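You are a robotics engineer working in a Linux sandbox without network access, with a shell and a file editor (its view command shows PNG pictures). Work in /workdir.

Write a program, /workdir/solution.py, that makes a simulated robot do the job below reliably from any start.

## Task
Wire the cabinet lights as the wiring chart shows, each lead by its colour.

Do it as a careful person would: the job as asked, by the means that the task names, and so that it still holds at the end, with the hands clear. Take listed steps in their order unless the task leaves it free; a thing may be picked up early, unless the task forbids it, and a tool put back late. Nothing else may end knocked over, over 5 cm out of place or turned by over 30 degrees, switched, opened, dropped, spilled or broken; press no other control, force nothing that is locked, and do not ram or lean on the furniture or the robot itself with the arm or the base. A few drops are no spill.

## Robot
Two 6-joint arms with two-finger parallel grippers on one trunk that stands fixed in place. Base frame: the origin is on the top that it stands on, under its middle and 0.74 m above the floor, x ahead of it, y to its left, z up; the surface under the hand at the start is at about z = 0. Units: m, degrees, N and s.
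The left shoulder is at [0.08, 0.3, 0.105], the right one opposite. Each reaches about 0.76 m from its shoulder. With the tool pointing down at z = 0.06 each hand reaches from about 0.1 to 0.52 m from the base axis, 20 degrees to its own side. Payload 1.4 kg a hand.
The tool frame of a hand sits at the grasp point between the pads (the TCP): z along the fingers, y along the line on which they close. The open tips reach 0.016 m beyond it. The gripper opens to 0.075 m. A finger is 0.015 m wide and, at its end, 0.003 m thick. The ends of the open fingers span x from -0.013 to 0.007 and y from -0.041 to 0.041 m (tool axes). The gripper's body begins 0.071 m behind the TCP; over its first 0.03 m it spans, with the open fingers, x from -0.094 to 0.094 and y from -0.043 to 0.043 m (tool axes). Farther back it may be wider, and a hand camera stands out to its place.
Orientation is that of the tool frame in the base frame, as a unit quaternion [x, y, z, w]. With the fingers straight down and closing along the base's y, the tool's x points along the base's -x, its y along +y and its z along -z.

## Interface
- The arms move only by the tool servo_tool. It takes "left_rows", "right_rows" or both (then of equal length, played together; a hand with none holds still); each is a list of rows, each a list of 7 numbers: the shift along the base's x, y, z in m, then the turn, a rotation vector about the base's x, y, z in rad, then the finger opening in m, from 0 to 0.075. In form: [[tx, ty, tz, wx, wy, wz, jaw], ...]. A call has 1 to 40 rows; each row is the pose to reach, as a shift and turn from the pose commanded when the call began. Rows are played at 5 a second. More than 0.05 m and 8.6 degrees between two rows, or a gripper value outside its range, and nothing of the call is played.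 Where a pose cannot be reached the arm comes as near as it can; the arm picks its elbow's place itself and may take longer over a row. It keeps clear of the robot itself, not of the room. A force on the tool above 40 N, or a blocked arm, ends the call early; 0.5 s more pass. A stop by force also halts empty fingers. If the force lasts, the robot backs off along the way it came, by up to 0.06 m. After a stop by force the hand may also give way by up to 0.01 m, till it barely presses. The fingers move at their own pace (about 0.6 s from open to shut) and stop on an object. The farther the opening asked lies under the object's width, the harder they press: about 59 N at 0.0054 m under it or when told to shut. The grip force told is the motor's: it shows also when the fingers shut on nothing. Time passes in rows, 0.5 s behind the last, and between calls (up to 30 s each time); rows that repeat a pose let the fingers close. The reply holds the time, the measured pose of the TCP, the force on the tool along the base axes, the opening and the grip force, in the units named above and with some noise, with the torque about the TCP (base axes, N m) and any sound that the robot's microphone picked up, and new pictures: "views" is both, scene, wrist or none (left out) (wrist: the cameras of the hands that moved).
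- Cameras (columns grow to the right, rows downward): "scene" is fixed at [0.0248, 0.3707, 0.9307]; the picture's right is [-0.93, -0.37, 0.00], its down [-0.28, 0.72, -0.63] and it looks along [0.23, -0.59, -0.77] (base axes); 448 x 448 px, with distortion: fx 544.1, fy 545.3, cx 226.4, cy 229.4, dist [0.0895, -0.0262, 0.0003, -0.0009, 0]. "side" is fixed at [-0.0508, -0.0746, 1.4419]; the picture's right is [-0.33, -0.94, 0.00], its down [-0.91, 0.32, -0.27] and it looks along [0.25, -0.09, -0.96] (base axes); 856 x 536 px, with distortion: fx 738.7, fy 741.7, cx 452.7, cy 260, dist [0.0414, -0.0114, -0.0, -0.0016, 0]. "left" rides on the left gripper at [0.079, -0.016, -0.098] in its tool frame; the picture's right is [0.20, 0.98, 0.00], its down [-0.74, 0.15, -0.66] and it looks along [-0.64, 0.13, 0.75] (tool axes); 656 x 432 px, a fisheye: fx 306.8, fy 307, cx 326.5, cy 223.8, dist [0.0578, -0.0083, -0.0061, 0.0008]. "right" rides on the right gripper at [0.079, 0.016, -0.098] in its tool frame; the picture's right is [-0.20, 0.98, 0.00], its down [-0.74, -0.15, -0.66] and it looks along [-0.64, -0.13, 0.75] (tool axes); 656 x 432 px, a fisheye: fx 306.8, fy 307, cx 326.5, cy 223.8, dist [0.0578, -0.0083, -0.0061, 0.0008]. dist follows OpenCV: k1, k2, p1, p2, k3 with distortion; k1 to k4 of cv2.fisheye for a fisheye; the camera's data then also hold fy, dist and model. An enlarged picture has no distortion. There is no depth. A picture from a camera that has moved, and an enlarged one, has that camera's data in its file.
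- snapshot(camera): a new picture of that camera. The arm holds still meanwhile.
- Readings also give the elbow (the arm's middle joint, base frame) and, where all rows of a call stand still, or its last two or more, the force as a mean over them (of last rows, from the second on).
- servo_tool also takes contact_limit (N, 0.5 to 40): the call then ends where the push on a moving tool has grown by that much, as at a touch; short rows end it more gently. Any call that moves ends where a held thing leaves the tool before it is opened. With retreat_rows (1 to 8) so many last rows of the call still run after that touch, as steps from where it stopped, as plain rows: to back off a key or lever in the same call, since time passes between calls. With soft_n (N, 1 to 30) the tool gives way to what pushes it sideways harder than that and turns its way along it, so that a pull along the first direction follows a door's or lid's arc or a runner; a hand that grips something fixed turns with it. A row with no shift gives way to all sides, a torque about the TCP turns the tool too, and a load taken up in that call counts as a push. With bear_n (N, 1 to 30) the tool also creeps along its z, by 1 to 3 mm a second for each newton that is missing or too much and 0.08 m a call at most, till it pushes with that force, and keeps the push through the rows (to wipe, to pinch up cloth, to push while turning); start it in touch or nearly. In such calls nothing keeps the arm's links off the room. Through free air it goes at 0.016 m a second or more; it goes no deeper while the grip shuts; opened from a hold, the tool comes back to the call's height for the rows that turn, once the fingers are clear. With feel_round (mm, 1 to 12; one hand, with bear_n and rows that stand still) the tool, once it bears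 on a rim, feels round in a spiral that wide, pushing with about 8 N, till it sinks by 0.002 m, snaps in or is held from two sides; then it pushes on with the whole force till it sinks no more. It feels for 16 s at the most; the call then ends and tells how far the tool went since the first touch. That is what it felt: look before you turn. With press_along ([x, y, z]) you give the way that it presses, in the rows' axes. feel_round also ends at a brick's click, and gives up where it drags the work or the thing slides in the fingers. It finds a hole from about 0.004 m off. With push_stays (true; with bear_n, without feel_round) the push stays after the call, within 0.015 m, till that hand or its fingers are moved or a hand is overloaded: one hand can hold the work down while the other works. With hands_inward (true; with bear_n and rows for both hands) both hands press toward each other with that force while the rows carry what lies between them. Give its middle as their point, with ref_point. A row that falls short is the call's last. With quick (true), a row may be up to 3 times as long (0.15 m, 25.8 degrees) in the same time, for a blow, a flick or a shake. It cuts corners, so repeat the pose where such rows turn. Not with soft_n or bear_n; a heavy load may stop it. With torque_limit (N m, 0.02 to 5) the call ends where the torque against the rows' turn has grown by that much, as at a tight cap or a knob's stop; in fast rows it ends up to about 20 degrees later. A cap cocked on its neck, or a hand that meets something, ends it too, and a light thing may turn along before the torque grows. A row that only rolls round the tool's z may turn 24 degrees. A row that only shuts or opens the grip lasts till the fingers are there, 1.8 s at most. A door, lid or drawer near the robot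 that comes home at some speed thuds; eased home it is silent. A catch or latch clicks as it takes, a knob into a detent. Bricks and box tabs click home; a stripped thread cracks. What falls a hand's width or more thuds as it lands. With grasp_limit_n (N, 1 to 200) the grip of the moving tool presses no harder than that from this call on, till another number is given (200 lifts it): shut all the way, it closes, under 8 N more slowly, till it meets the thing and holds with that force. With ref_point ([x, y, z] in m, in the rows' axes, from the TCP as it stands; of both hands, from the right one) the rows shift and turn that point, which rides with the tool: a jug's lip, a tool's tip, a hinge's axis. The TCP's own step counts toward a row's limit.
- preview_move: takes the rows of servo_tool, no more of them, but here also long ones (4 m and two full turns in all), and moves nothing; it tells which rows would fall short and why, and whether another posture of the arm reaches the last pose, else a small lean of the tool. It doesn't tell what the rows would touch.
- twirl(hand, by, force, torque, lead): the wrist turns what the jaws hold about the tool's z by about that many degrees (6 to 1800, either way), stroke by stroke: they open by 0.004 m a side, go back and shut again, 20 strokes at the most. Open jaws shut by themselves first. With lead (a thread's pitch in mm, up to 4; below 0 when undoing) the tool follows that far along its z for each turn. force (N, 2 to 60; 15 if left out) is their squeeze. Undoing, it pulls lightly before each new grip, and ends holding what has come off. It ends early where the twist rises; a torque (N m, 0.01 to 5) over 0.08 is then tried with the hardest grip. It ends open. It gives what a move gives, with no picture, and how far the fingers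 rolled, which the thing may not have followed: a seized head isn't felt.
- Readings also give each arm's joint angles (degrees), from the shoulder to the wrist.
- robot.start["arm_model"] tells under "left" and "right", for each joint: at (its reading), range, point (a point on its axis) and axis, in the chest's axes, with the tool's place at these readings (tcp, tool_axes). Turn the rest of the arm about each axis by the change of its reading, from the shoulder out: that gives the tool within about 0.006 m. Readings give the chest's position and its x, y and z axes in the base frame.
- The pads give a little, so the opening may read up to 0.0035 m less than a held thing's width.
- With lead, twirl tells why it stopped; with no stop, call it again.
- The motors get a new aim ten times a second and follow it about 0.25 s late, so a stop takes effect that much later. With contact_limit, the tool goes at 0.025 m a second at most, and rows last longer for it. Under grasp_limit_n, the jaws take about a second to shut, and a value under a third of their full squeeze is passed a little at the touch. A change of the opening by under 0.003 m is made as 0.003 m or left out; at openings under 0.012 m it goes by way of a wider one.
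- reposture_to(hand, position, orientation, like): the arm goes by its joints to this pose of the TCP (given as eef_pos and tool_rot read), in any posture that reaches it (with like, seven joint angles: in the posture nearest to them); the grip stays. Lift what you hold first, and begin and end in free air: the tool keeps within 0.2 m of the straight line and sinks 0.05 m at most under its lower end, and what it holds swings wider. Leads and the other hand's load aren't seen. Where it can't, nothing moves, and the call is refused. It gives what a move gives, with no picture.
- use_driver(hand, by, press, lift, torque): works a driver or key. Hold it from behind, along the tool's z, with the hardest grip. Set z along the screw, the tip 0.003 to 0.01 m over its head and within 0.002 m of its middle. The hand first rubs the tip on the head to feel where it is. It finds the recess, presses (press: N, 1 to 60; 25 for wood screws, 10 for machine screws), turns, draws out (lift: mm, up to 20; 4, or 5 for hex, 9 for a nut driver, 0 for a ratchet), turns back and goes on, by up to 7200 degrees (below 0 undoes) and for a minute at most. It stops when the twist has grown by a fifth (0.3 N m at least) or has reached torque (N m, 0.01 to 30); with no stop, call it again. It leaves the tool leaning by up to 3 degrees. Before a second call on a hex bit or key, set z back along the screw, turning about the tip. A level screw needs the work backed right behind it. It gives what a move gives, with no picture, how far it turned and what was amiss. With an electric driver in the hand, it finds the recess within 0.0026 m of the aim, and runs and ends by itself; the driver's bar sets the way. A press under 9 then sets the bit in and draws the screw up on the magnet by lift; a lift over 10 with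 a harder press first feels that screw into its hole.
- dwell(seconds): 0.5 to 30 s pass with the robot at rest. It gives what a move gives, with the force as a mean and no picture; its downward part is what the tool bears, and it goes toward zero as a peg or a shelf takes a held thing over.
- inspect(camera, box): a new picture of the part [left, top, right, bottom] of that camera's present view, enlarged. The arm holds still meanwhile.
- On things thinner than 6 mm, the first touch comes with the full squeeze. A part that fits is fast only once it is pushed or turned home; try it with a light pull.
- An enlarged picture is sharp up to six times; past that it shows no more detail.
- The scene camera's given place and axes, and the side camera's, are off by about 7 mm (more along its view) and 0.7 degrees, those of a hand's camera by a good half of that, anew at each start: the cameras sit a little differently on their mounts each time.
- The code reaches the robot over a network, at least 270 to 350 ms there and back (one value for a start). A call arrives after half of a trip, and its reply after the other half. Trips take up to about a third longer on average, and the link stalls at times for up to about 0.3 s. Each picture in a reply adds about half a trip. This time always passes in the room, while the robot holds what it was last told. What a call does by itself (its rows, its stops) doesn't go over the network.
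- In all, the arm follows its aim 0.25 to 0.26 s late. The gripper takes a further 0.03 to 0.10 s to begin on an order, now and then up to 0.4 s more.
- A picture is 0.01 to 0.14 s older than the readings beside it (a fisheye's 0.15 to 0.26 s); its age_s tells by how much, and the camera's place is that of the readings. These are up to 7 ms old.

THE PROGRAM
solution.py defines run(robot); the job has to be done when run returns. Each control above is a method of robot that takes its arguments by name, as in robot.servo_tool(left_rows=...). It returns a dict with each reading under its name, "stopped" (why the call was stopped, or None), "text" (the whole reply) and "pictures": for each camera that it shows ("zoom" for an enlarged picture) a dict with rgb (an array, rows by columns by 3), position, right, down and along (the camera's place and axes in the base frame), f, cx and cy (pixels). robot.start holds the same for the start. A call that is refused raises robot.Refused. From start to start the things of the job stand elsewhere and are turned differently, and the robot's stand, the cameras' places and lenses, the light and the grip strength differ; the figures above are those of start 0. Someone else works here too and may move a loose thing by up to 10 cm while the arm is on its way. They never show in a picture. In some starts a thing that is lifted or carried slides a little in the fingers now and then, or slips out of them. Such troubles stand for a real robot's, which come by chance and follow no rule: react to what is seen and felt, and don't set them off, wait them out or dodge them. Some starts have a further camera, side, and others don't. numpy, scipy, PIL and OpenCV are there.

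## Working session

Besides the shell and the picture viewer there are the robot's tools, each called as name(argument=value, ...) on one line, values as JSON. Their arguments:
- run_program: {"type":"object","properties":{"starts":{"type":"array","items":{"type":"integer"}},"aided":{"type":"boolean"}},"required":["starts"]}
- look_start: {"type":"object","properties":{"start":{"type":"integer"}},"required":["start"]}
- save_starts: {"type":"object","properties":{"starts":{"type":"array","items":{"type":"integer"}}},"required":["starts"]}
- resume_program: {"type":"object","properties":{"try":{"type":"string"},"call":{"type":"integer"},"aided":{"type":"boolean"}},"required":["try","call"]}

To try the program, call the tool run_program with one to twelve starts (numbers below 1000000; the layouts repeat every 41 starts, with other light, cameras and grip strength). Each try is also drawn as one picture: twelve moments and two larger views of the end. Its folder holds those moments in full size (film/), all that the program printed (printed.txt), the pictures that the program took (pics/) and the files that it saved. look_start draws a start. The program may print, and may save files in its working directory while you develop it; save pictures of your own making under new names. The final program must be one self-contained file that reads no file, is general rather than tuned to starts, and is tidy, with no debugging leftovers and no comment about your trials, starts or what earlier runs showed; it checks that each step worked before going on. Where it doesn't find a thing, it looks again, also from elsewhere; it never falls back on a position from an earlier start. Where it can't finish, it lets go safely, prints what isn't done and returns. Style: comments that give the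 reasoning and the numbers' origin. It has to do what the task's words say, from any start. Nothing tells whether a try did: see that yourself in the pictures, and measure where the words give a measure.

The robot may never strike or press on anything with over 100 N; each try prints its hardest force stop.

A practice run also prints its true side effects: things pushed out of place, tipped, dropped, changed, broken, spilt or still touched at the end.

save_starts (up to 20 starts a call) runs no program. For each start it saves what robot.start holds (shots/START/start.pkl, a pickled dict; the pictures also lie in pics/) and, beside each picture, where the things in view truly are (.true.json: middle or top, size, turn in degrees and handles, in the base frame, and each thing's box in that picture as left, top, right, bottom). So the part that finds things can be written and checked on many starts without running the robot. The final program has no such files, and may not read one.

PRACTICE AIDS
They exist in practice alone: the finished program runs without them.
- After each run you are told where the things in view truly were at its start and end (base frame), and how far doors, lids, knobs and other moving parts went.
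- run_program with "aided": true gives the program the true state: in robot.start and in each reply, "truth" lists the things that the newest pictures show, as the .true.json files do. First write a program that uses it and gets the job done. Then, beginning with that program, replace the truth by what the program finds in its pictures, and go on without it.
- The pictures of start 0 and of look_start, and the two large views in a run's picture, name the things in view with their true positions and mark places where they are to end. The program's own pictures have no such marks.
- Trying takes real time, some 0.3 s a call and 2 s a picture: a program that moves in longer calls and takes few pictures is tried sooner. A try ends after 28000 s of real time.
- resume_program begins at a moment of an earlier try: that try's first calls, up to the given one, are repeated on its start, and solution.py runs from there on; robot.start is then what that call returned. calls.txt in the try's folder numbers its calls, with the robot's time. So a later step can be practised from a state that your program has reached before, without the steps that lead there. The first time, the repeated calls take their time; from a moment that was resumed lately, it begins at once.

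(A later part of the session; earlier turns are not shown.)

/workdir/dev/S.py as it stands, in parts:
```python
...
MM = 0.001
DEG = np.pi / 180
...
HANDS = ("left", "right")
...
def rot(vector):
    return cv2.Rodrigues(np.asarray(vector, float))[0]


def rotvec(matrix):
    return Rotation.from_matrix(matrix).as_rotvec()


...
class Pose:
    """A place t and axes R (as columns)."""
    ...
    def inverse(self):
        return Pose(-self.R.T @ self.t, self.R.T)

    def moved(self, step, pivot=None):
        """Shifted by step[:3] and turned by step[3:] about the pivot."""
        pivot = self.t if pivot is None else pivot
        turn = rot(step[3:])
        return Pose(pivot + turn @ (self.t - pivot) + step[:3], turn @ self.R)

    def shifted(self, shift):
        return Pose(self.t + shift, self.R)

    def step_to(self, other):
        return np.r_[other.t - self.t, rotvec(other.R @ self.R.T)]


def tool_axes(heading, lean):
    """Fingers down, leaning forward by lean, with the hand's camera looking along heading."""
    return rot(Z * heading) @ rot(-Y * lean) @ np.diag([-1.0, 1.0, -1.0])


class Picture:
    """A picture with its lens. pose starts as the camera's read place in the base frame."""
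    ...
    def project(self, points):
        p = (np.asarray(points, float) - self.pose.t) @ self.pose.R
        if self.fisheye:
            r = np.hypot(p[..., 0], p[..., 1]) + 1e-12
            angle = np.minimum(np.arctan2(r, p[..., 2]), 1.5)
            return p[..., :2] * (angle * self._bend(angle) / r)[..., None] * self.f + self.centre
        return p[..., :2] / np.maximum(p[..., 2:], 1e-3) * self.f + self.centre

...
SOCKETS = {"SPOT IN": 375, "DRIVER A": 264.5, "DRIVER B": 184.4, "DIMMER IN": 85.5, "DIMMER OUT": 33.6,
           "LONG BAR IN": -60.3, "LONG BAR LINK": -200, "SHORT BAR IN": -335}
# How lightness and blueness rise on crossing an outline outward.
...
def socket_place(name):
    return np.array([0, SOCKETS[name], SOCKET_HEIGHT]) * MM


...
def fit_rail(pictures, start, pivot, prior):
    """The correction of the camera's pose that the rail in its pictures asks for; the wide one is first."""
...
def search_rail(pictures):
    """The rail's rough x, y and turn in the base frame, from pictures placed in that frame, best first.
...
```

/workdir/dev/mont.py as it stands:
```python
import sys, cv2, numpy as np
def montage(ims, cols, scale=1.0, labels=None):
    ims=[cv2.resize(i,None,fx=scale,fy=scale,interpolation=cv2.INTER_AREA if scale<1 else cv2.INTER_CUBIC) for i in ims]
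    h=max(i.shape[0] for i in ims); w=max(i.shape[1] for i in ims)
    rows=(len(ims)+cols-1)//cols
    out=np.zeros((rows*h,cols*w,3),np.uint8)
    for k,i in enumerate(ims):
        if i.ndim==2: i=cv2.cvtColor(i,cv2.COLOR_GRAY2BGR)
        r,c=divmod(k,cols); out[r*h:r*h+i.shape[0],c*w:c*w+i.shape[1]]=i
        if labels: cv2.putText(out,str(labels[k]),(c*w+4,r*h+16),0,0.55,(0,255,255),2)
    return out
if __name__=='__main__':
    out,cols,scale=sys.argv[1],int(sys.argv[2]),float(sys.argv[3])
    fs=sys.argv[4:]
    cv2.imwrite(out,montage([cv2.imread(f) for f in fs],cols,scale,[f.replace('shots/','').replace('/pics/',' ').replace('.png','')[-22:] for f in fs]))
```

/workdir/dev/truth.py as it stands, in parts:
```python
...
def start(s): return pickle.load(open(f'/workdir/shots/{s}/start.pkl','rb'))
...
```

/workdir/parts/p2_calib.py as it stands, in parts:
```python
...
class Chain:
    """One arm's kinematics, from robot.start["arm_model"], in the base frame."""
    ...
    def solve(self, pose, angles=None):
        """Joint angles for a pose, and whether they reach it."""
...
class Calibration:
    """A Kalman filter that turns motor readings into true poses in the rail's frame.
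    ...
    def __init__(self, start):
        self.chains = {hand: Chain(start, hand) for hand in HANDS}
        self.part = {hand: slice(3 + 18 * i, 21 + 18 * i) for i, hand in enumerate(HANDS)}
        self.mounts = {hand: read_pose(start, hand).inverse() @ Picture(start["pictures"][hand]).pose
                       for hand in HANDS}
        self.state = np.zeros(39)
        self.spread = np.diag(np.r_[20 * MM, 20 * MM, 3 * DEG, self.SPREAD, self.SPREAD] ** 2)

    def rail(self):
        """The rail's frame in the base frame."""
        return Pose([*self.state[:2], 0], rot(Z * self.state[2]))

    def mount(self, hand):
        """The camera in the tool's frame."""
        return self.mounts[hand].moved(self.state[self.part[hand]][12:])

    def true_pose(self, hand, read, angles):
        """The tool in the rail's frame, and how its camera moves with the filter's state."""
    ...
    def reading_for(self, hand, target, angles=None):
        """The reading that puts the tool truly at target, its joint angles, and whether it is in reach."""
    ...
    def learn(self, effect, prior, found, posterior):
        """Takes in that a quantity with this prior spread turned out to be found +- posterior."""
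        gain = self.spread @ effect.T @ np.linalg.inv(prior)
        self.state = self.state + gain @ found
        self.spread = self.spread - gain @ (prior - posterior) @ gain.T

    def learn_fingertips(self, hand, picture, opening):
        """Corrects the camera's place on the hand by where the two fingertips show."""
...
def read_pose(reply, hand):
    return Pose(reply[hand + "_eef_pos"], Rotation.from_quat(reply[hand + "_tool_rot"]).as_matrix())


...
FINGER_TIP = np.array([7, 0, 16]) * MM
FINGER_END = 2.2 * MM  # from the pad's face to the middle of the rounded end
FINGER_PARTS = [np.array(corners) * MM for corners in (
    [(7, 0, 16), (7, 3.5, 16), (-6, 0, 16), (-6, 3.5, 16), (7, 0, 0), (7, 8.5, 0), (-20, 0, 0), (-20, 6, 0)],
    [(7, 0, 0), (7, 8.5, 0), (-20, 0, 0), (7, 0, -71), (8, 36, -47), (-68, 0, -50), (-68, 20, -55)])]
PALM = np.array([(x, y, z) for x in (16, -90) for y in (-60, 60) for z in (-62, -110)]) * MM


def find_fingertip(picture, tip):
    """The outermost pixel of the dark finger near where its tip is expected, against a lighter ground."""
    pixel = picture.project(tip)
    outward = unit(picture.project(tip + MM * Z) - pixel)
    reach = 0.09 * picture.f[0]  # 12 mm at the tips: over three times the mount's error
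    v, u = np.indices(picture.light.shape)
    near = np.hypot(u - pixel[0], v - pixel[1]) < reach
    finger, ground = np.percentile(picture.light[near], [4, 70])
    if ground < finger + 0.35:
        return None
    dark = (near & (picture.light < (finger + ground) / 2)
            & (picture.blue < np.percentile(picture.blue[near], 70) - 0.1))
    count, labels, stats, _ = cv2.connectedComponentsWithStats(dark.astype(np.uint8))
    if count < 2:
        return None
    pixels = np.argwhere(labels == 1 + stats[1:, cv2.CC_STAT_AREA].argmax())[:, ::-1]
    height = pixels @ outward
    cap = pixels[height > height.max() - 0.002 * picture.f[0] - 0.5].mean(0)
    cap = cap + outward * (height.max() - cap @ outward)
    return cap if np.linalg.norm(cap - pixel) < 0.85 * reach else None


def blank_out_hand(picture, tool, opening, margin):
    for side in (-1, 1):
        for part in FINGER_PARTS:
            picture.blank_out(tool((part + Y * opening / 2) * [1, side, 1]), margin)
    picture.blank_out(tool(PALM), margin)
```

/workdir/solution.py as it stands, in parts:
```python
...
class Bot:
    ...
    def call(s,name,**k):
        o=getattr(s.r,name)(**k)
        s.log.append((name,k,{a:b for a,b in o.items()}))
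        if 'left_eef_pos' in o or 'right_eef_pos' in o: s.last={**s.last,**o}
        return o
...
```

View /workdir/dev/m.png

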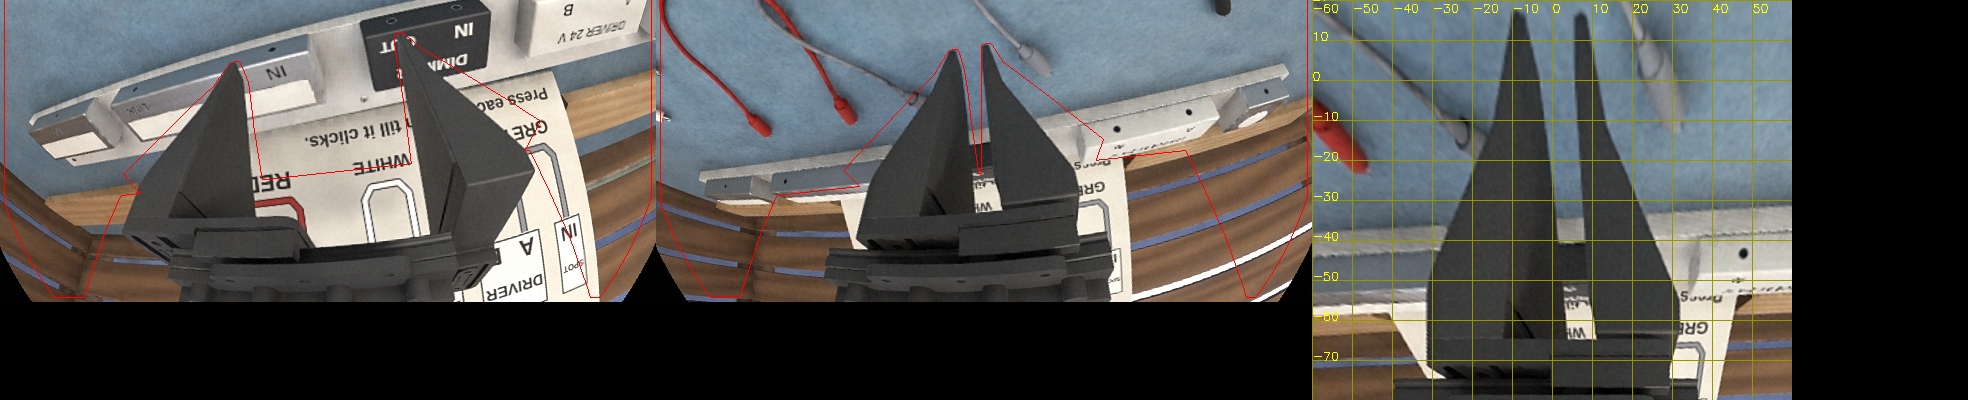

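```bash
cd /workdir; python3 - <<'E'
s=open('parts/p2_calib.py').read()
a=s.index("FINGER_PARTS =");b=s.index("def find_fingertip")
s=s[:a]+"""FINGER_PARTS = [np.array(corners) * MM for corners in (
    [(7, 0, 16), (7, 3.3, 16), (-6, 0, 16), (-6, 3.3, 16), (7, 0, -6), (7, 6.5, -6), (-26, 0, -6)],
    [(7, 0, -6), (7, 6.5, -6), (-26, 0, -6), (7, 0, -75), (7, 26, -50), (7, 26, -75), (-68, 0, -50)])]
PALM = np.array([(x, y, z) for x in (8, 20) for y in (-48, 48) for z in (-64, -125)]) * MM


"""+s[b:]
open('parts/p2_calib.py','w').write(s)
E
cat > parts/p6_arm.py <<'E'

# ---------------------------------------------------------------------------
# Moving and looking
# ---------------------------------------------------------------------------

WIDE_OPEN = 0.075


def heading_of(pose):
    """Where the hand faces: at right angles to the line on which the fingers close."""
    return np.arctan2(-pose.R[0, 1], pose.R[1, 1])


class Arm:
    """One arm. Poses given to it and by it are true ones in the rail's frame."""

    def __init__(self, robot, calibration, hand):
        self.robot, self.calibration, self.hand = robot, calibration, hand
        self.chain = calibration.chains[hand]
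        self.note(robot.start)
        self.aim = self.read  # the pose last commanded, from which rows count
        self.jaw = self.opening
        self.play = np.zeros(6)  # what the last look showed beyond the calibration

    def note(self, reply):
        self.read = read_pose(reply, self.hand)
        self.angles = np.array(reply[self.hand + "_joint angles"])[Chain.JOINTS] * DEG
        self.opening = reply[self.hand + "_grip_width"]
        self.force = np.array(reply[self.hand + "_wrist_force"])

    def pose(self):
        return self.calibration.true_pose(self.hand, self.read, self.angles)[0].moved(self.play)

    def reaches(self, target, spare=5 * DEG):
        """Whether the pose is in reach with every joint that far from its stops."""
        _, angles, reached = self.calibration.reading_for(self.hand, target)
        return reached and min((angles - self.chain.low).min(), (self.chain.high - angles).min()) > spare

    def play_rows(self, steps, **options):
        """Plays steps (shift and turn from the commanded pose, base frame) as rows."""
        rows = [[*map(float, step), self.jaw] for step in steps]
        reply = self.robot.servo_tool(**{self.hand + "_rows": rows}, **options)
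        self.note(reply)
        lag = self.read.step_to(self.aim.moved(steps[-1]))
        if reply["stopped"] or "bear_n" in options or np.linalg.norm(lag[:3]) > 15 * MM:
            self.aim = self.read
        else:
            self.aim = self.aim.moved(steps[-1])
        return reply

    def move(self, *targets, pace=0.035, **options):
        """Goes through the poses on straight lines, easing into and out of each leg; pace is m a row."""
        poses, last, angles = [], self.aim, self.angles
        for target in targets:
            goal, angles, _ = self.calibration.reading_for(self.hand, target, angles)
            # The heading turns the way that the wrist allows: never through the robot's back.
            swing = heading_of(goal) - heading_of(last)
            tilt = rotvec(rot(-Z * swing) @ goal.R @ last.R.T)
            rows = max(np.linalg.norm(goal.t - last.t) / pace, (abs(swing) + np.linalg.norm(tilt)) / (6 * DEG))
            rows = int(np.ceil(1.25 * rows + 0.5))
            for share in np.arange(1, rows + 1) / rows:
                share = share - 0.25 * np.sin(2 * np.pi * share) / (2 * np.pi)
                poses.append(Pose(last.t + share * (goal.t - last.t), rot(Z * swing * share) @ rot(tilt * share) @ last.R))
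            last = goal
        self.play = np.zeros(6)
        poses.append(last)  # a row at rest, so that a picture taken next is not of the way there
        while poses:
            steps = [self.aim.step_to(pose) for pose in poses[:40]]
            far = [i for i, step in enumerate(steps) if np.linalg.norm(step[3:]) > 2.5]
            steps = steps[:far[0]] if far else steps
            reply, poses = self.play_rows(steps, **options), poses[len(steps):]
            if reply["stopped"]:
                break
        return reply

    def shift(self, step, pace=0.01, rest=0, **options):
        """Moves by a small shift and turn, given in the rail's axes, from where the hand is commanded."""
        R = self.calibration.rail().R
        step = np.r_[R @ step[:3], R @ step[3:]] if len(step) == 6 else np.r_[R @ step, 0, 0, 0]
        rows = int(max(1, np.ceil(np.linalg.norm(step[:3]) / pace), np.ceil(np.linalg.norm(step[3:]) / (4 * DEG))))
        return self.play_rows([step * min(i / rows, 1) for i in range(1, rows + rest + 1)], **options)

    def settle(self, target, within, tries=4):
        """Works off what friction has left of the way to a near pose. True once within so many m."""
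        for _ in range(tries):
            miss = self.pose().step_to(target)
            if np.linalg.norm(miss[:3]) < within and np.linalg.norm(miss[3:]) < 1.0 * DEG:
                return True
            if self.shift(miss)["stopped"]:
                break
        return np.linalg.norm(self.pose().t - target.t) < within

    def set_jaw(self, opening, **options):
        self.jaw = opening
        return self.play_rows([np.zeros(6)], **options)

    def take(self, about=None, size=None):
        """A new picture: the whole view, or size pixels of it round a point in the tool's frame, enlarged."""
        if about is None:
            picture = Picture(self.robot.snapshot(camera=self.hand)["pictures"][self.hand])
        else:
            wide = Picture(self.robot.start["pictures"][self.hand])
            wide.pose = self.calibration.mount(self.hand)
            limit = np.array(wide.rgb.shape[1::-1]) - size / 2
            middle = np.clip(wide.project(about), size / 2, limit)
            box = [int(round(v)) for v in (*(middle - size / 2), *(middle + size / 2))]
            picture = Picture(self.robot.inspect(camera=self.hand, box=box)["pictures"]["zoom"])
        self.read = picture.pose @ self.calibration.mounts[self.hand].inverse()
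        return picture

    def locate(self, pictures, held=False):
        """Places pictures from this pose by the rail in them, and learns from it. True if the rail was seen."""
        calibration = self.calibration
        tool, effect = calibration.true_pose(self.hand, self.read, self.angles)
        camera = tool @ calibration.mount(self.hand)
        part = calibration.part[self.hand].start + 12
        margin = 0.015 + 12 * np.sqrt(calibration.spread[part + 1, part + 1])  # wider while the mount is unsure
        for picture in pictures:
            picture.pose = camera
            blank_out_hand(picture, tool, self.opening, margin)
        prior = effect @ calibration.spread @ effect.T + np.diag(calibration.PLAY ** 2)
        step, posterior, agreement = fit_rail(pictures, camera, tool.t, prior)
        self.agreement, self.surprise = agreement, step @ np.linalg.solve(prior, step)
        # True fits agree with 0.65 to 0.95 of the outline; fits on the wrong edges stay under 0.45.
        seen = agreement > 0.5 and self.surprise < 60
        self.play = np.zeros(6)
        if seen:
            calibration.learn(effect, prior, step, posterior)
            camera = camera.moved(step, tool.t)
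            self.play = self.pose().step_to(camera @ calibration.mount(self.hand).inverse())
        for picture in pictures:
            picture.pose = camera
        return seen

E
cat > dev/dbg.py <<'E'

import pickle, time
class Logger:
    def __init__(s,robot):
        s._r=robot; s.start=robot.start; s.Refused=robot.Refused; s.log=[('start',{},dict(robot.start))]; s.truth=robot.start.get('truth'); s.n=0
    def __getattr__(s,name):
        def f(**k):
            o=getattr(s._r,name)(**k); s.n+=1; s.log.append((name,k,dict(o))); s.truth=o.get('truth',s.truth); return o
        return f
    def save(s): pickle.dump(s.log,open('log.pkl','wb'))
def mm(v): return np.round(np.asarray(v)*1000,1)
def dg(v): return np.round(np.asarray(v)/DEG,1)
E
cat > dev/e4.py <<'E'
def run(robot):
    robot=Logger(robot)
    try: run2(robot)
    finally: robot.save()
def run2(robot):
    C=Calibration(robot.start); arms={h:Arm(robot,C,h) for h in HANDS}
    ps={h:Picture(robot.start['pictures'][h]) for h in HANDS}
    for h in HANDS: blank_out_hand(ps[h],arms[h].read,0.075,0.04)
    C.state[:3]=search_rail(list(ps.values()))[0]
    for h in HANDS: print(arms[h].locate([ps[h]]),arms[h].agreement)
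    a=arms['right']
    def look(z=None):
        ps=[a.take()]+([a.take(*z)] if z else []); ok=a.locate(ps); print('look',robot.n,ok,round(a.agreement,2),round(a.surprise,1),mm(a.play[:3]),dg(a.play[3:]),mm(a.pose().t)); return ps
    a.move(Pose([-0.17,0.0,0.14],tool_axes(0,0)))
    print(C.learn_fingertips('right',a.take(FINGER_TIP,220),a.opening)); look()
    a.move(Pose([-0.06,0.0,0.06],tool_axes(0,22*DEG))); look()
    t=[t for t in robot.start['truth'] if t['name']=='red plug'][0]
    hd=(t['yaw']+90)*DEG-C.state[2]; c=C.rail().inverse()(t['centre']); d=rot(Z*hd)@X
    face=c+13*MM*d
    R=tool_axes(hd,22*DEG); corner=face-22*MM*d; corner[2]=0.001
    G=Pose(corner-R@FINGER_TIP,R)
    a.jaw=0.036
    a.move(G.shifted(Z*0.03)); look((np.array([-5,0,25])*MM,200))
    a.move(G.shifted(Z*0.005),pace=0.01); a.settle(G,0.001); print(a.force); look((np.array([-5,0,10])*MM,130))
    o=a.set_jaw(0.0); print(o['text'][o['text'].index('right_eef'):][:330])
    look((np.array([-5,0,10])*MM,110))
    a.move(G.shifted(Z*0.04),pace=0.015); look((np.array([-5,0,10])*MM,110)); print(a.opening)
    inh=G.inverse()(np.r_[face[:2],0.006]); R=tool_axes(0,22*DEG); s=socket_place('LONG BAR LINK')
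    T=Pose(s-R@inh-X*0.02,R)
    a.move(T.shifted(-X*0.02+Z*0.01),T,pace=0.02); a.settle(T,0.001); look((np.array([-10,0,10])*MM,110))
    T=T.shifted(X*0.006); a.settle(T,0.001); look((np.array([-10,0,10])*MM,110))
    pickle.dump(C.state,open('C.pkl','wb'))
E
cat > dev/build.sh <<'E'
#!/bin/bash
cd /workdir; cat parts/p*.py > dev/S.py; cat dev/S.py dev/dbg.py "$@" > solution.py
E
chmod +x dev/build.sh; dev/build.sh dev/e4.py
```

```text
(no output)
```

run_program(starts=[0], aided=true)

```text
start 0: the program ran to its end; ended at 36 s after 31 calls; force stops 0; side effects: lt red lead a is still touched; picture: runs/007_start0/film.png
truly, at the start (base frame, m): grey lead middle [0.257, -0.252, 0.003]; grey plug middle [0.336, -0.165, 0.006], turned -64.0 degrees; grey plug middle [0.363, -0.258, 0.006], turned -67.0 degrees; black lead middle [0.191, -0.036, 0.002]; black plug middle [0.253, 0.057, 0.006], turned -60.0 degrees; black plug middle [0.303, -0.029, 0.006], turned -60.0 degrees; white lead middle [0.162, -0.555, 0.002]; white plug middle [0.218, -0.458, 0.006], turned -56.0 degrees; white plug middle [0.273, -0.54, 0.006], turned -56.0 degrees; red lead middle [0.248, -0.353, 0.003]; red plug middle [0.35, -0.324, 0.006], turned -104.0 degrees; red plug middle [0.342, -0.425, 0.006], turned -106.0 degrees; wiring chart middle [0.649, -0.273, 0.133], turned -91.0 degrees; pine offcut middle [0.66, 0.18, 0.01], turned -92.0 degrees
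truly, at the end (base frame, m): grey lead middle [0.306, -0.331, 0.005]; grey plug middle [0.318, -0.209, 0.006], turned -24.0 degrees; grey plug middle [0.374, -0.268, 0.006], turned -18.0 degrees; black lead middle [0.191, -0.036, 0.002]; black plug middle [0.253, 0.057, 0.006], turned -60.0 degrees; black plug middle [0.303, -0.029, 0.006], turned -60.0 degrees; white lead middle [0.162, -0.555, 0.002]; white plug middle [0.218, -0.458, 0.006], turned -56.0 degrees; white plug middle [0.273, -0.54, 0.006], turned -56.0 degrees; red lead middle [0.297, -0.433, 0.01]; red plug middle [0.407, -0.48, 0.03], turned -90.0 degrees; red plug middle [0.354, -0.441, 0.006], turned -74.0 degrees; pine offcut middle [0.66, 0.18, 0.01], turned -92.0 degrees; wiring chart middle [0.649, -0.273, 0.133], turned -91.0 degrees; pine offcut middle [0.665, -0.74, 0.01], turned -87.0 degrees
True 0.8133120059911232
True 0.9089386212920385
True
look 3 True 0.9 4.1 [ 0.1 -0.4 -0.1] [ 0.  -0.2 -0.1] [-169.4   -8.   133.9]
look 5 True 0.82 1.9 [ 0.2 -0.   0.3] [0.1 0.1 0.1] [-62.1   0.8  60.3]
look 8 True 0.86 2.4 [ 0.4 -0.2  0.2] [0.1 0.1 0.2] [-97.2 -48.7  48.7]
[-1.4  0.5 -0.3]
look 15 True 0.89 2.2 [ 0.4 -0.3  0.6] [-0.   0.1  0.1] [-93.8 -49.9  20.5]
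right_eef_pos: [0.3418, -0.3295, 0.0204]
right_tool_rot: [0.116, 0.973, -0.045, 0.192]
right_wrist_force: [-0.5, 0.5, -0.6]
right_mean force: [-0.09, 0.25, -0.27]
right_wrist_torque: [0.02, -0.01, 0.03]
right_grip_width: 0.0106
right_grasp_force: 59.4
right_joint angles: [-3.7, -2.9, 0.0, 132.3, 28.7, 96.2, 8.7]
right_elbow: [0.
look 18 True 0.87 1.4 [ 0.4 -0.4  0.3] [0.  0.1 0. ] [-93.8 -49.8  20.5]
look 21 True 0.87 1.1 [-0.1 -0.4 -0.4] [ 0.  -0.  -0.1] [-96.7 -49.2  56.8]
0.0106
look 27 True 0.77 4.6 [-0.2  0.8 -0. ] [ 0.   0.1 -0.1] [ -41.7 -196.9   41.9]
look 31 True 0.76 2.0 [-0.1  0.5  0.6] [ 0.  -0.1 -0.1] [ -35.8 -199.9   43.6]
```

```bash
cd /workdir/runs/007_start0/pics; Z=($(ls *zoom.png)); W=($(ls *right.png)); python3 /workdir/dev/mont.py /workdir/dev/m.png 4 0.68 ${Z[@]:1} ${W[-3]} ${W[-1]}
```

```text
(no output)
```

View /workdir/dev/m.png

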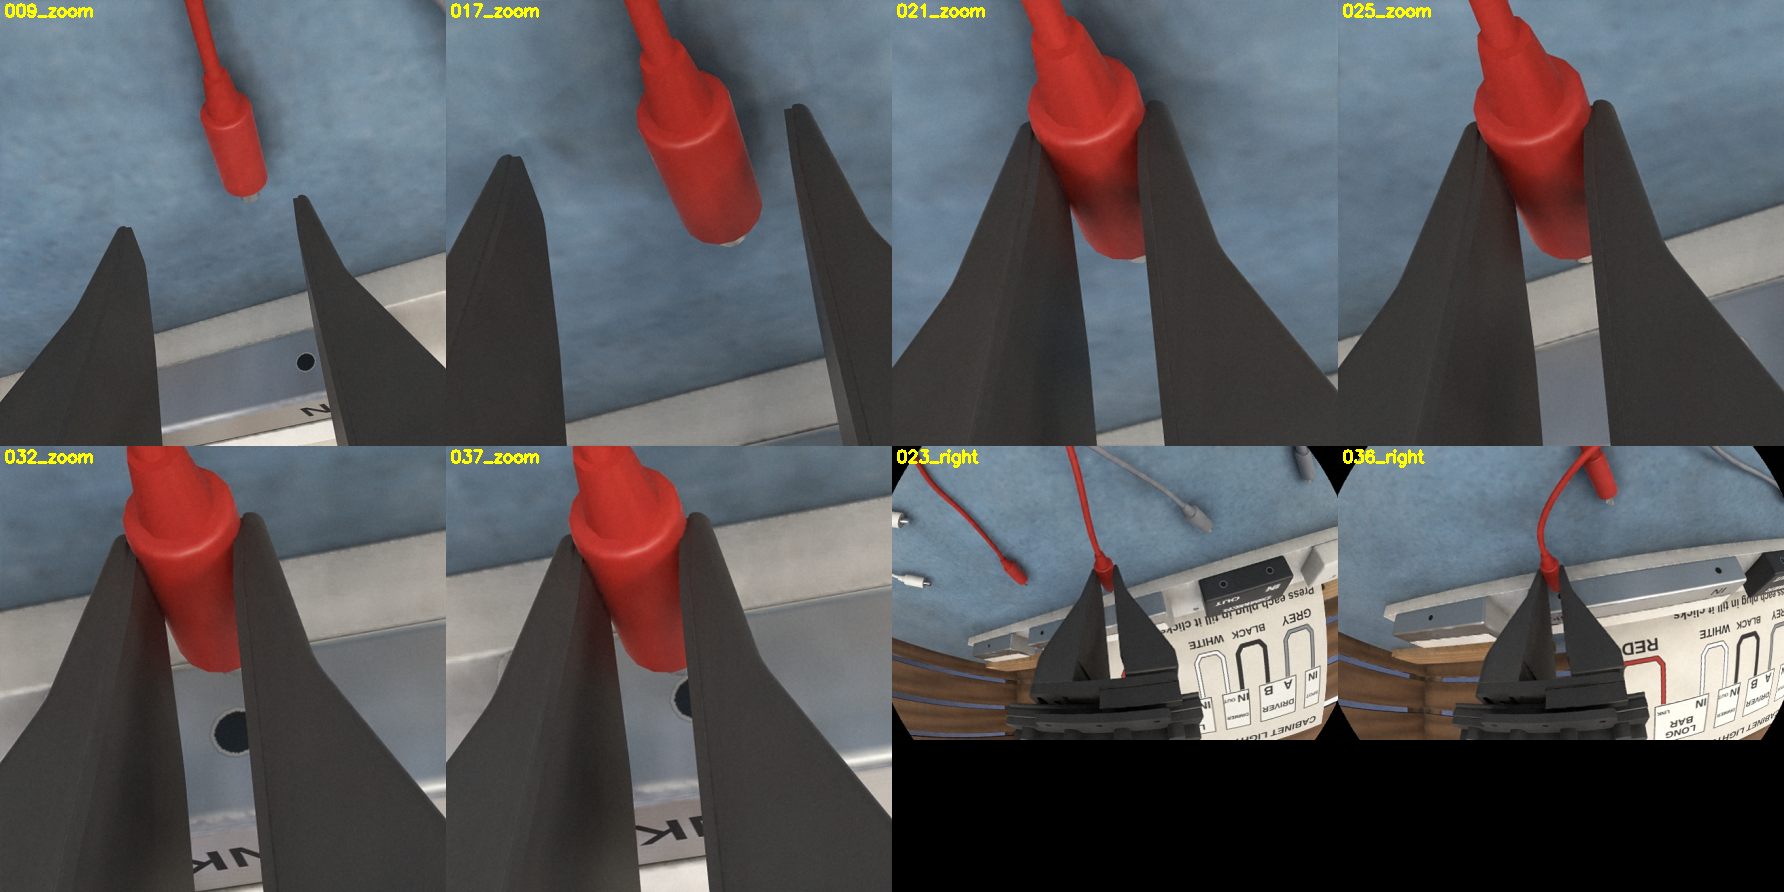

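```bash
cd /workdir; cat >> dev/dbg.py <<'E'
class Replay(Logger):
    """answers the first n calls from an earlier log, then goes live"""
    def __init__(s,robot,run,n):
        s.old=pickle.load(open(f'/workdir/runs/{run}/log.pkl','rb'))[:n+1]
        s._r=robot; s.start=s.old[0][2]; s.Refused=robot.Refused; s.log=[s.old[0]]; s.truth=s.start.get('truth'); s.n=0
    def __getattr__(s,name):
        def f(**k):
            s.n+=1
            if s.n<len(s.old):
                assert s.old[s.n][0]==name,(s.n,name,s.old[s.n][0]); o=s.old[s.n][2]
            else: o=getattr(s._r,name)(**k)
            s.log.append((name,k,dict(o))); s.truth=o.get('truth',s.truth); return o
        return f
def brief(o,h):
    return ' | '.join(l for l in o['text'].split('\n') if not l.startswith(('chest','left' if h=='right' else 'right',h+'_joint',h+'_elbow',h+' joints',h+'_tool_rot')))
E
python3 - <<'E'
s=open('/workdir/dev/e4.py').read()
s=s.replace("robot=Logger(robot)","robot=Replay(robot,'007_start0',31)").replace("print('look'","robot.n>30 and print('look'")
s=s.replace("    pickle.dump(C.state,open('C.pkl','wb'))\n","""    ax=[float(v) for v in C.rail().R[:,0]]
    o=a.play_rows([np.zeros(6)]*3,bear_n=20,press_along=ax,feel_round=4); print(brief(o,'right')); print(o.keys())
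    look((np.array([-10,0,10])*MM,110)); print([t for t in robot.truth if t['name']=='red plug'])
    o=a.set_jaw(0.03); print(brief(o,'right'))
    look((np.array([-10,0,10])*MM,110))
    a.move(a.pose().shifted(Z*0.04-X*0.02)); look((np.array([-10,0,50])*MM,150))
""")
open('/workdir/dev/e5.py','w').write(s)
E
dev/build.sh dev/e5.py
```

```text
(no output)
```

resume_program(try="007_start0", call=31, aided=true)

```text
start 0: the program ran to its end; ended at 54 s after 9 calls; force stops 0; side effects: none; picture: runs/008_start0/film.png
truly, at the start (base frame, m): grey lead middle [0.257, -0.252, 0.003]; grey plug middle [0.336, -0.165, 0.006], turned -64.0 degrees; grey plug middle [0.363, -0.258, 0.006], turned -67.0 degrees; black lead middle [0.191, -0.036, 0.002]; black plug middle [0.253, 0.057, 0.006], turned -60.0 degrees; black plug middle [0.303, -0.029, 0.006], turned -60.0 degrees; white lead middle [0.162, -0.555, 0.002]; white plug middle [0.218, -0.458, 0.006], turned -56.0 degrees; white plug middle [0.273, -0.54, 0.006], turned -56.0 degrees; red lead middle [0.248, -0.353, 0.003]; red plug middle [0.35, -0.324, 0.006], turned -104.0 degrees; red plug middle [0.342, -0.425, 0.006], turned -106.0 degrees; wiring chart middle [0.649, -0.273, 0.133], turned -91.0 degrees; pine offcut middle [0.66, 0.18, 0.01], turned -92.0 degrees
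truly, at the end (base frame, m): grey lead middle [0.31, -0.334, 0.005]; grey plug middle [0.317, -0.212, 0.006], turned -22.0 degrees; grey plug middle [0.375, -0.269, 0.006], turned -14.0 degrees; black lead middle [0.191, -0.036, 0.002]; black plug middle [0.253, 0.057, 0.006], turned -60.0 degrees; black plug middle [0.303, -0.029, 0.006], turned -60.0 degrees; white lead middle [0.162, -0.555, 0.002]; white plug middle [0.218, -0.458, 0.006], turned -56.0 degrees; white plug middle [0.273, -0.54, 0.006], turned -56.0 degrees; red lead middle [0.305, -0.435, 0.009]; red plug middle [0.422, -0.479, 0.029], turned -92.0 degrees; red plug middle [0.358, -0.444, 0.006], turned -73.0 degrees; pine offcut middle [0.66, 0.18, 0.01], turned -92.0 degrees; wiring chart middle [0.649, -0.273, 0.133], turned -91.0 degrees; pine offcut middle [0.665, -0.74, 0.01], turned -87.0 degrees
True 0.8133120059911232
True 0.9089386212920385
True
[-1.4  0.5 -0.3]
right_eef_pos: [0.3418, -0.3295, 0.0204]
right_tool_rot: [0.116, 0.973, -0.045, 0.192]
right_wrist_force: [-0.5, 0.5, -0.6]
right_mean force: [-0.09, 0.25, -0.27]
right_wrist_torque: [0.02, -0.01, 0.03]
right_grip_width: 0.0106
right_grasp_force: 59.4
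right_joint angles: [-3.7, -2.9, 0.0, 132.3, 28.7, 96.2, 8.7]
right_elbow: [0.
0.0106
look 31 True 0.76 2.0 [-0.1  0.5  0.6] [ 0.  -0.1 -0.1] [ -35.8 -199.9   43.6]
time: 47.2 | right_eef_pos: [0.4192, -0.4779, 0.0471] | right_wrist_force: [-1.9, 0.4, 0.2] | right_mean force: [-11.64, 0.5, 3.54] | right_wrist_torque: [0.02, 0.06, 0.0] | right_grip_width: 0.0106 | right_grasp_force: 59.0 | the right tool went since the first touch: [0.0086, 0.0008, 0.0031] | stopped in row 3 (right hand): it sank and bears again, or is held from two sides; the commanded pose is now the measured one
dict_keys(['stopped', 'text', 'time', 'left_eef_pos', 'left_tool_rot', 'left_wrist_force', 'left_mean force', 'left_wrist_torque', 'left_grip_width', 'left_grasp_force', 'left_joint angles', 'left_elbow', 'right_eef_pos', 'right_tool_rot', 'right_wrist_force', 'right_mean force', 'right_wrist_torque', 'right_grip_width', 'right_grasp_force', 'right_joint angles', 'right_elbow', "right joints allow a turn about the tool's z of", 'the right tool went since the first touch', 'chest position', 'chest axes', 'stopped in row 3 (right hand)', 'truth', 'pictures'])
look 34 True 0.77 6.8 [-1.  -0.5 -0.5] [ 0.  -0.2 -0.3] [ -17.2 -199.    45.1]
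[{'name': 'red plug', 'centre': [0.423, -0.479, 0.031], 'size': [0.012, 0.012, 0.046], 'yaw': -92.0, 'tilt': 87, 'foot_top_z': [0.024, 0.039]}, {'name': 'red plug', 'centre': [0.358, -0.444, 0.006], 'size': [0.012, 0.012, 0.046], 'yaw': -73.0, 'tilt': 90, 'foot_top_z': [-0.001, 0.014]}]
time: 49.9 | right_eef_pos: [0.4205, -0.4783, 0.0477] | right_wrist_force: [1.2, -0.6, 1.5] | right_mean force: [-1.2, 0.34, -0.03] | right_wrist_torque: [-0.01, 0.05, 0.03] | right_grip_width: 0.0296 | right_grasp_force: 0.2
look 37 True 0.73 2.4 [-0.6 -0.2 -0.3] [-0.  -0.1 -0.2] [ -15.1 -199.1   45.7]
look 40 True 0.77 6.3 [ 0.1  1.3 -0.8] [ 0.1 -0.2  0.1] [ -31.9 -198.5   84.3]
```

```bash
cd /workdir/runs/008_start0/pics; Z=($(ls *zoom.png)); W=($(ls *right.png)); python3 /workdir/dev/mont.py /workdir/dev/m.png 4 0.6 ${Z[@]: -3} ${W[-1]}
```

```text
(no output)
```

View /workdir/dev/m.png

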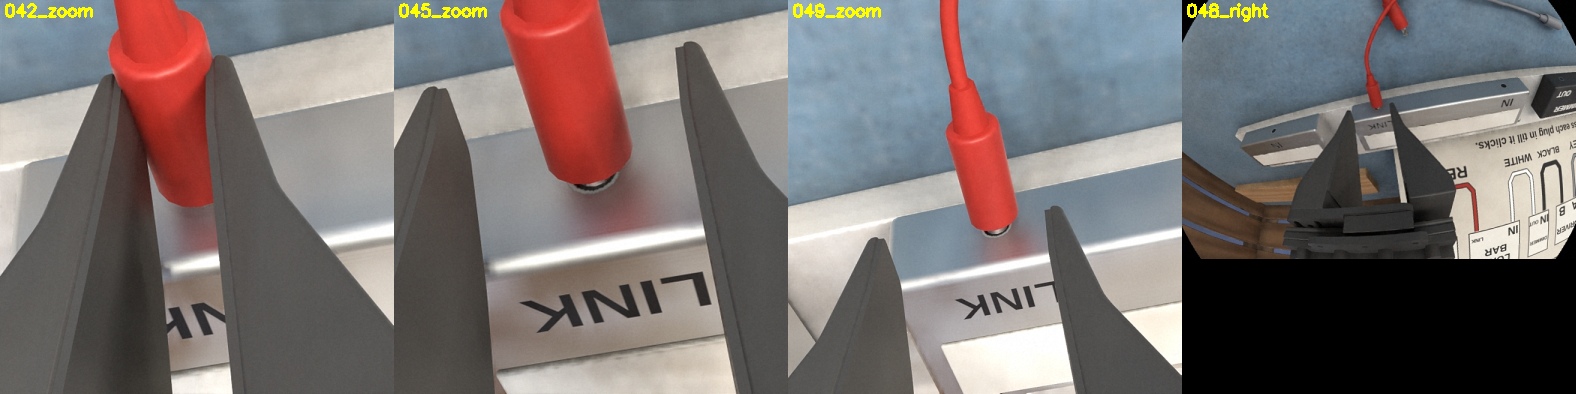

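```bash
cd /workdir; python3 - <<'E'
s=open('/workdir/dev/e5.py').read()
s=s.replace("Replay(robot,'007_start0',31)","Replay(robot,'008_start0',34)").replace("robot.n>30","robot.n>33").replace("print(o['text'][o['text'].index('right_eef'):][:330])","").replace("; print(o.keys())","")
s=s.replace("    o=a.set_jaw(0.03);","""    for i in range(9):
        o=a.shift(X*0.002,rest=1); print(brief(o,'right')[:400],[(t['centre'],t['tilt']) for t in robot.truth if t['name']=='red plug'][:1])
        if o['stopped'] or a.force[0]<-32: break
    look((np.array([-10,0,10])*MM,110)); print([t for t in robot.truth if t['name']=='red plug'])
    a.shift(a.calibration.rail().R.T@(a.read.t-a.aim.t))
    o=a.set_jaw(0.03);""")
open('/workdir/dev/e6.py','w').write(s)
E
dev/build.sh dev/e6.py
```

```text
(no output)
```

resume_program(try="007_start0", call=31, aided=true)

```text
start 0: the program ran to its end; ended at 59 s after 18 calls; force stops 0; side effects: none; picture: runs/009_start0/film.png
truly, at the start (base frame, m): grey lead middle [0.257, -0.252, 0.003]; grey plug middle [0.336, -0.165, 0.006], turned -64.0 degrees; grey plug middle [0.363, -0.258, 0.006], turned -67.0 degrees; black lead middle [0.191, -0.036, 0.002]; black plug middle [0.253, 0.057, 0.006], turned -60.0 degrees; black plug middle [0.303, -0.029, 0.006], turned -60.0 degrees; white lead middle [0.162, -0.555, 0.002]; white plug middle [0.218, -0.458, 0.006], turned -56.0 degrees; white plug middle [0.273, -0.54, 0.006], turned -56.0 degrees; red lead middle [0.248, -0.353, 0.003]; red plug middle [0.35, -0.324, 0.006], turned -104.0 degrees; red plug middle [0.342, -0.425, 0.006], turned -106.0 degrees; wiring chart middle [0.649, -0.273, 0.133], turned -91.0 degrees; pine offcut middle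 [0.66, 0.18, 0.01], turned -92.0 degrees
truly, at the end (base frame, m): grey lead middle [0.303, -0.331, 0.005]; grey plug middle [0.317, -0.211, 0.006], turned -22.0 degrees; grey plug middle [0.374, -0.269, 0.006], turned -15.0 degrees; black lead middle [0.191, -0.036, 0.002]; black plug middle [0.253, 0.057, 0.006], turned -60.0 degrees; black plug middle [0.303, -0.029, 0.006], turned -60.0 degrees; white lead middle [0.162, -0.555, 0.002]; white plug middle [0.218, -0.458, 0.006], turned -56.0 degrees; white plug middle [0.273, -0.54, 0.006], turned -56.0 degrees; red lead middle [0.296, -0.43, 0.008]; red plug middle [0.409, -0.483, 0.008], turned -114.0 degrees; red plug middle [0.354, -0.439, 0.006], turned -74.0 degrees; pine offcut middle [0.66, 0.18, 0.01], turned -92.0 degrees; wiring chart middle [0.649, -0.273, 0.133], turned -91.0 degrees; pine offcut middle [0.665, -0.74, 0.01], turned -87.0 degrees
 -0.48, 0.028], 90)]
time: 41.5 | right_eef_pos: [0.4034, -0.4791, 0.0427] | right_wrist_force: [-3.5, 2.0, -1.2] | right_wrist_torque: [0.03, 0.02, 0.01] | right_grip_width: 0.0106 | right_grasp_force: 59.3 [([0.411, -0.48, 0.029], 90)]
time: 43.0 | right_eef_pos: [0.4051, -0.4788, 0.0427] | right_wrist_force: [-3.1, 1.3, 0.1] | right_wrist_torque: [0.02, 0.0, 0.03] | right_grip_width: 0.0106 | right_grasp_force: 59.4 [([0.413, -0.479, 0.029], 90)]
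time: 44.3 | right_eef_pos: [0.4072, -0.4794, 0.0425] | right_wrist_force: [-2.9, 1.7, -0.3] | right_wrist_torque: [0.05, 0.0, 0.06] | right_grip_width: 0.0106 | right_grasp_force: 59.2 [([0.415, -0.48, 0.029], 91)]
time: 45.6 | right_eef_pos: [0.409, -0.4792, 0.0428] | right_wrist_force: [-3.7, 1.4, -1.1] | right_wrist_torque: [0.01, -0.01, 0.06] | right_grip_width: 0.0106 | right_grasp_force: 59.1 [([0.417, -0.48, 0.029], 91)]
time: 46.9 | right_eef_pos: [0.4095, -0.4791, 0.0425] | right_wrist_force: [-5.4, 1.5, 0.3] | right_wrist_torque: [0.03, -0.07, 0.07] | right_grip_width: 0.0106 | right_grasp_force: 59.1 [([0.417, -0.48, 0.029], 92)]
time: 48.2 | right_eef_pos: [0.4101, -0.4789, 0.043] | right_wrist_force: [-6.4, 1.4, 1.0] | right_wrist_torque: [-0.03, -0.1, 0.04] | right_grip_width: 0.0106 | right_grasp_force: 58.3 [([0.417, -0.48, 0.029], 92)]
time: 49.4 | right_eef_pos: [0.4103, -0.4788, 0.043] | right_wrist_force: [-5.7, 1.0, 2.0] | right_wrist_torque: [0.01, -0.11, 0.05] | right_grip_width: 0.0106 | right_grasp_force: 59.2 [([0.417, -0.48, 0.029], 91)]
time: 50.8 | right_eef_pos: [0.4106, -0.4787, 0.0431] | right_wrist_force: [-6.2, 2.2, 3.4] | right_wrist_torque: [-0.01, -0.11, 0.05] | right_grip_width: 0.0106 | right_grasp_force: 58.6 [([0.417, -0.48, 0.029], 91)]
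look 45 True 0.73 5.1 [-0.9 -0.5  0.7] [ 0.  -0.  -0.3] [ -25.6 -199.7   43.2]
[{'name': 'red plug', 'centre': [0.417, -0.48, 0.029], 'size': [0.012, 0.012, 0.046], 'yaw': -90.0, 'tilt': 91, 'foot_top_z': [0.023, 0.036]}, {'name': 'red plug', 'centre': [0.354, -0.441, 0.006], 'size': [0.012, 0.012, 0.046], 'yaw': -74.0, 'tilt': 90, 'foot_top_z': [-0.001, 0.013]}]
time: 54.5 | right_eef_pos: [0.4107, -0.4804, 0.0423] | right_wrist_force: [2.0, -1.4, 0.8] | right_mean force: [2.53, -1.35, 1.25] | right_wrist_torque: [0.01, 0.03, 0.02] | right_grip_width: 0.0296 | right_grasp_force: 0.0
look 49 True 0.76 1.0 [-0.1  0.4 -0.1] [ 0.   0.1 -0.1] [ -24.6 -200.2   41.9]
look 52 True 0.76 5.1 [ 0.3  1.2 -0.6] [0.1 0.  0. ] [ -41.5 -200.4   79.9]
```

```bash
cd /workdir; tail -11 runs/008_start0/calls.txt; python3 - <<'E'
s=open('/workdir/dev/e6.py').read()
a=s.index("    for i in range(9)");b=s.index("    look((np.array([-10,0,10])*MM,110)); print([t for t in robot.truth if t['name']=='red plug'])\n    a.shift")
s=s[:a]+"""    for f in (15,22,30):
        o=a.play_rows([np.zeros(6)]*8,bear_n=f,press_along=ax); print(f,brief(o,'right')[:500],[(t['centre'],t['tilt']) for t in robot.truth if t['name']=='red plug'][:1])
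"""+s[b:]
s=s.replace("    a.shift(a.calibration.rail().R.T@(a.read.t-a.aim.t))\n","")
open('/workdir/dev/e6.py','w').write(s)
E
dev/build.sh dev/e6.py
```

```text
30 35.2 s snapshot
31 35.8 s inspect
32 47.2 s servo_tool
33 47.5 s snapshot
34 48.1 s inspect
35 49.9 s servo_tool
36 50.4 s snapshot
37 51.0 s inspect
38 53.1 s servo_tool
39 53.5 s snapshot
40 54.1 s inspect
```

resume_program(try="008_start0", call=34, aided=true)

```text
start 0: the program ran to its end; ended at 65 s after 11 calls; force stops 1, the hardest at 93 N; side effects: none; picture: runs/010_start0/film.png
truly, at the start (base frame, m): grey lead middle [0.257, -0.252, 0.003]; grey plug middle [0.336, -0.165, 0.006], turned -64.0 degrees; grey plug middle [0.363, -0.258, 0.006], turned -67.0 degrees; black lead middle [0.191, -0.036, 0.002]; black plug middle [0.253, 0.057, 0.006], turned -60.0 degrees; black plug middle [0.303, -0.029, 0.006], turned -60.0 degrees; white lead middle [0.162, -0.555, 0.002]; white plug middle [0.218, -0.458, 0.006], turned -56.0 degrees; white plug middle [0.273, -0.54, 0.006], turned -56.0 degrees; red lead middle [0.248, -0.353, 0.003]; red plug middle [0.35, -0.324, 0.006], turned -104.0 degrees; red plug middle [0.342, -0.425, 0.006], turned -106.0 degrees; wiring chart middle [0.649, -0.273, 0.133], turned -91.0 degrees; pine offcut middle [0.66, 0.18, 0.01], turned -92.0 degrees
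truly, at the end (base frame, m): grey lead middle [0.309, -0.334, 0.005]; grey plug middle [0.317, -0.213, 0.006], turned -21.0 degrees; grey plug middle [0.375, -0.269, 0.006], turned -12.0 degrees; black lead middle [0.191, -0.036, 0.002]; black plug middle [0.253, 0.057, 0.006], turned -60.0 degrees; black plug middle [0.303, -0.029, 0.006], turned -60.0 degrees; white lead middle [0.162, -0.555, 0.002]; white plug middle [0.218, -0.458, 0.006], turned -56.0 degrees; white plug middle [0.273, -0.54, 0.006], turned -56.0 degrees; red lead middle [0.304, -0.435, 0.009]; red plug middle [0.42, -0.478, 0.028], turned -94.0 degrees; red plug middle [0.359, -0.445, 0.006], turned -72.0 degrees; wiring chart middle [0.649, -0.273, 0.133], turned -91.0 degrees; pine offcut middle [0.66, 0.18, 0.01], turned -92.0 degrees; pine offcut middle [0.665, -0.74, 0.01], turned -87.0 degrees
e: [-1.9, 0.4, 0.2] | right_mean force: [-11.64, 0.5, 3.54] | right_wrist_torque: [0.02, 0.06, 0.0] | right_grip_width: 0.0106 | right_grasp_force: 59.0 | the right tool went since the first touch: [0.0086, 0.0008, 0.0031] | stopped in row 3 (right hand): it sank and bears again, or is held from two sides; the commanded pose is now the measured one
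look 34 True 0.77 6.8 [-1.  -0.5 -0.5] [ 0.  -0.2 -0.3] [ -17.2 -199.    45.1]
[{'name': 'red plug', 'centre': [0.423, -0.479, 0.031], 'size': [0.012, 0.012, 0.046], 'yaw': -92.0, 'tilt': 87, 'foot_top_z': [0.024, 0.039]}, {'name': 'red plug', 'centre': [0.358, -0.444, 0.006], 'size': [0.012, 0.012, 0.046], 'yaw': -73.0, 'tilt': 90, 'foot_top_z': [-0.001, 0.014]}]
15 time: 53.7 | right_eef_pos: [0.4231, -0.4773, 0.0501] | right_wrist_force: [-15.3, 0.9, -0.1] | right_mean force: [-10.66, 0.37, -0.78] | right_wrist_torque: [-0.02, -0.04, 0.03] | right_grip_width: 0.0106 | right_grasp_force: 59.0 [([0.423, -0.479, 0.034], 79)]
22 time: 56.3 | right_eef_pos: [0.4278, -0.4769, 0.0535] | right_wrist_force: [-25.8, -0.6, -6.7] | right_mean force: [-19.91, -0.08, -2.87] | right_wrist_torque: [-0.1, 0.16, 0.03] | right_grip_width: 0.0106 | right_grasp_force: 58.8 [([0.423, -0.479, 0.036], 71)]
30 time: 57.9 | right_eef_pos: [0.4318, -0.4744, 0.0565] | right_wrist_force: [0.9, -0.6, 4.7] | right_mean force: [-28.02, 0.2, -6.65] | right_wrist_torque: [-0.56, -1.51, -0.03] | right_grip_width: 0.0 | right_grasp_force: 45.4 | stops so far: 1, the hardest at 93 N | stopped in row 5 (right hand): the force on the tool passed its limit at 93 N (the readings are from after the stop); the commanded pose is now the measured one [([0.42, -0.478, 0.028], 94)]
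look 39 True 0.87 29.2 [-0.3  0.5 -0.6] [ 0.2 -0.6 -1.3] [  -6.  -194.2   52.4]
[{'name': 'red plug', 'centre': [0.42, -0.478, 0.028], 'size': [0.012, 0.012, 0.046], 'yaw': -94.0, 'tilt': 94, 'foot_top_z': [0.02, 0.036]}, {'name': 'red plug', 'centre': [0.359, -0.445, 0.006], 'size': [0.012, 0.012, 0.046], 'yaw': -72.0, 'tilt': 90, 'foot_top_z': [-0.001, 0.014]}]
time: 60.6 | right_eef_pos: [0.4288, -0.4788, 0.0565] | right_wrist_force: [1.4, -2.3, 2.8] | right_mean force: [2.88, -1.78, 3.59] | right_wrist_torque: [0.08, 0.0, -0.04] | right_grip_width: 0.0298 | right_grasp_force: 0.0 | stops so far: 1, the hardest at 93 N
look 42 True 0.85 5.1 [-0.6 -0.7 -0.5] [-0.1 -0.3 -0.1] [  -7.3 -200.3   52.4]
look 45 True 0.87 3.3 [-0.5 -0.5 -0.4] [-0.1 -0.3 -0.1] [  -7.4 -200.3   52.4]
```

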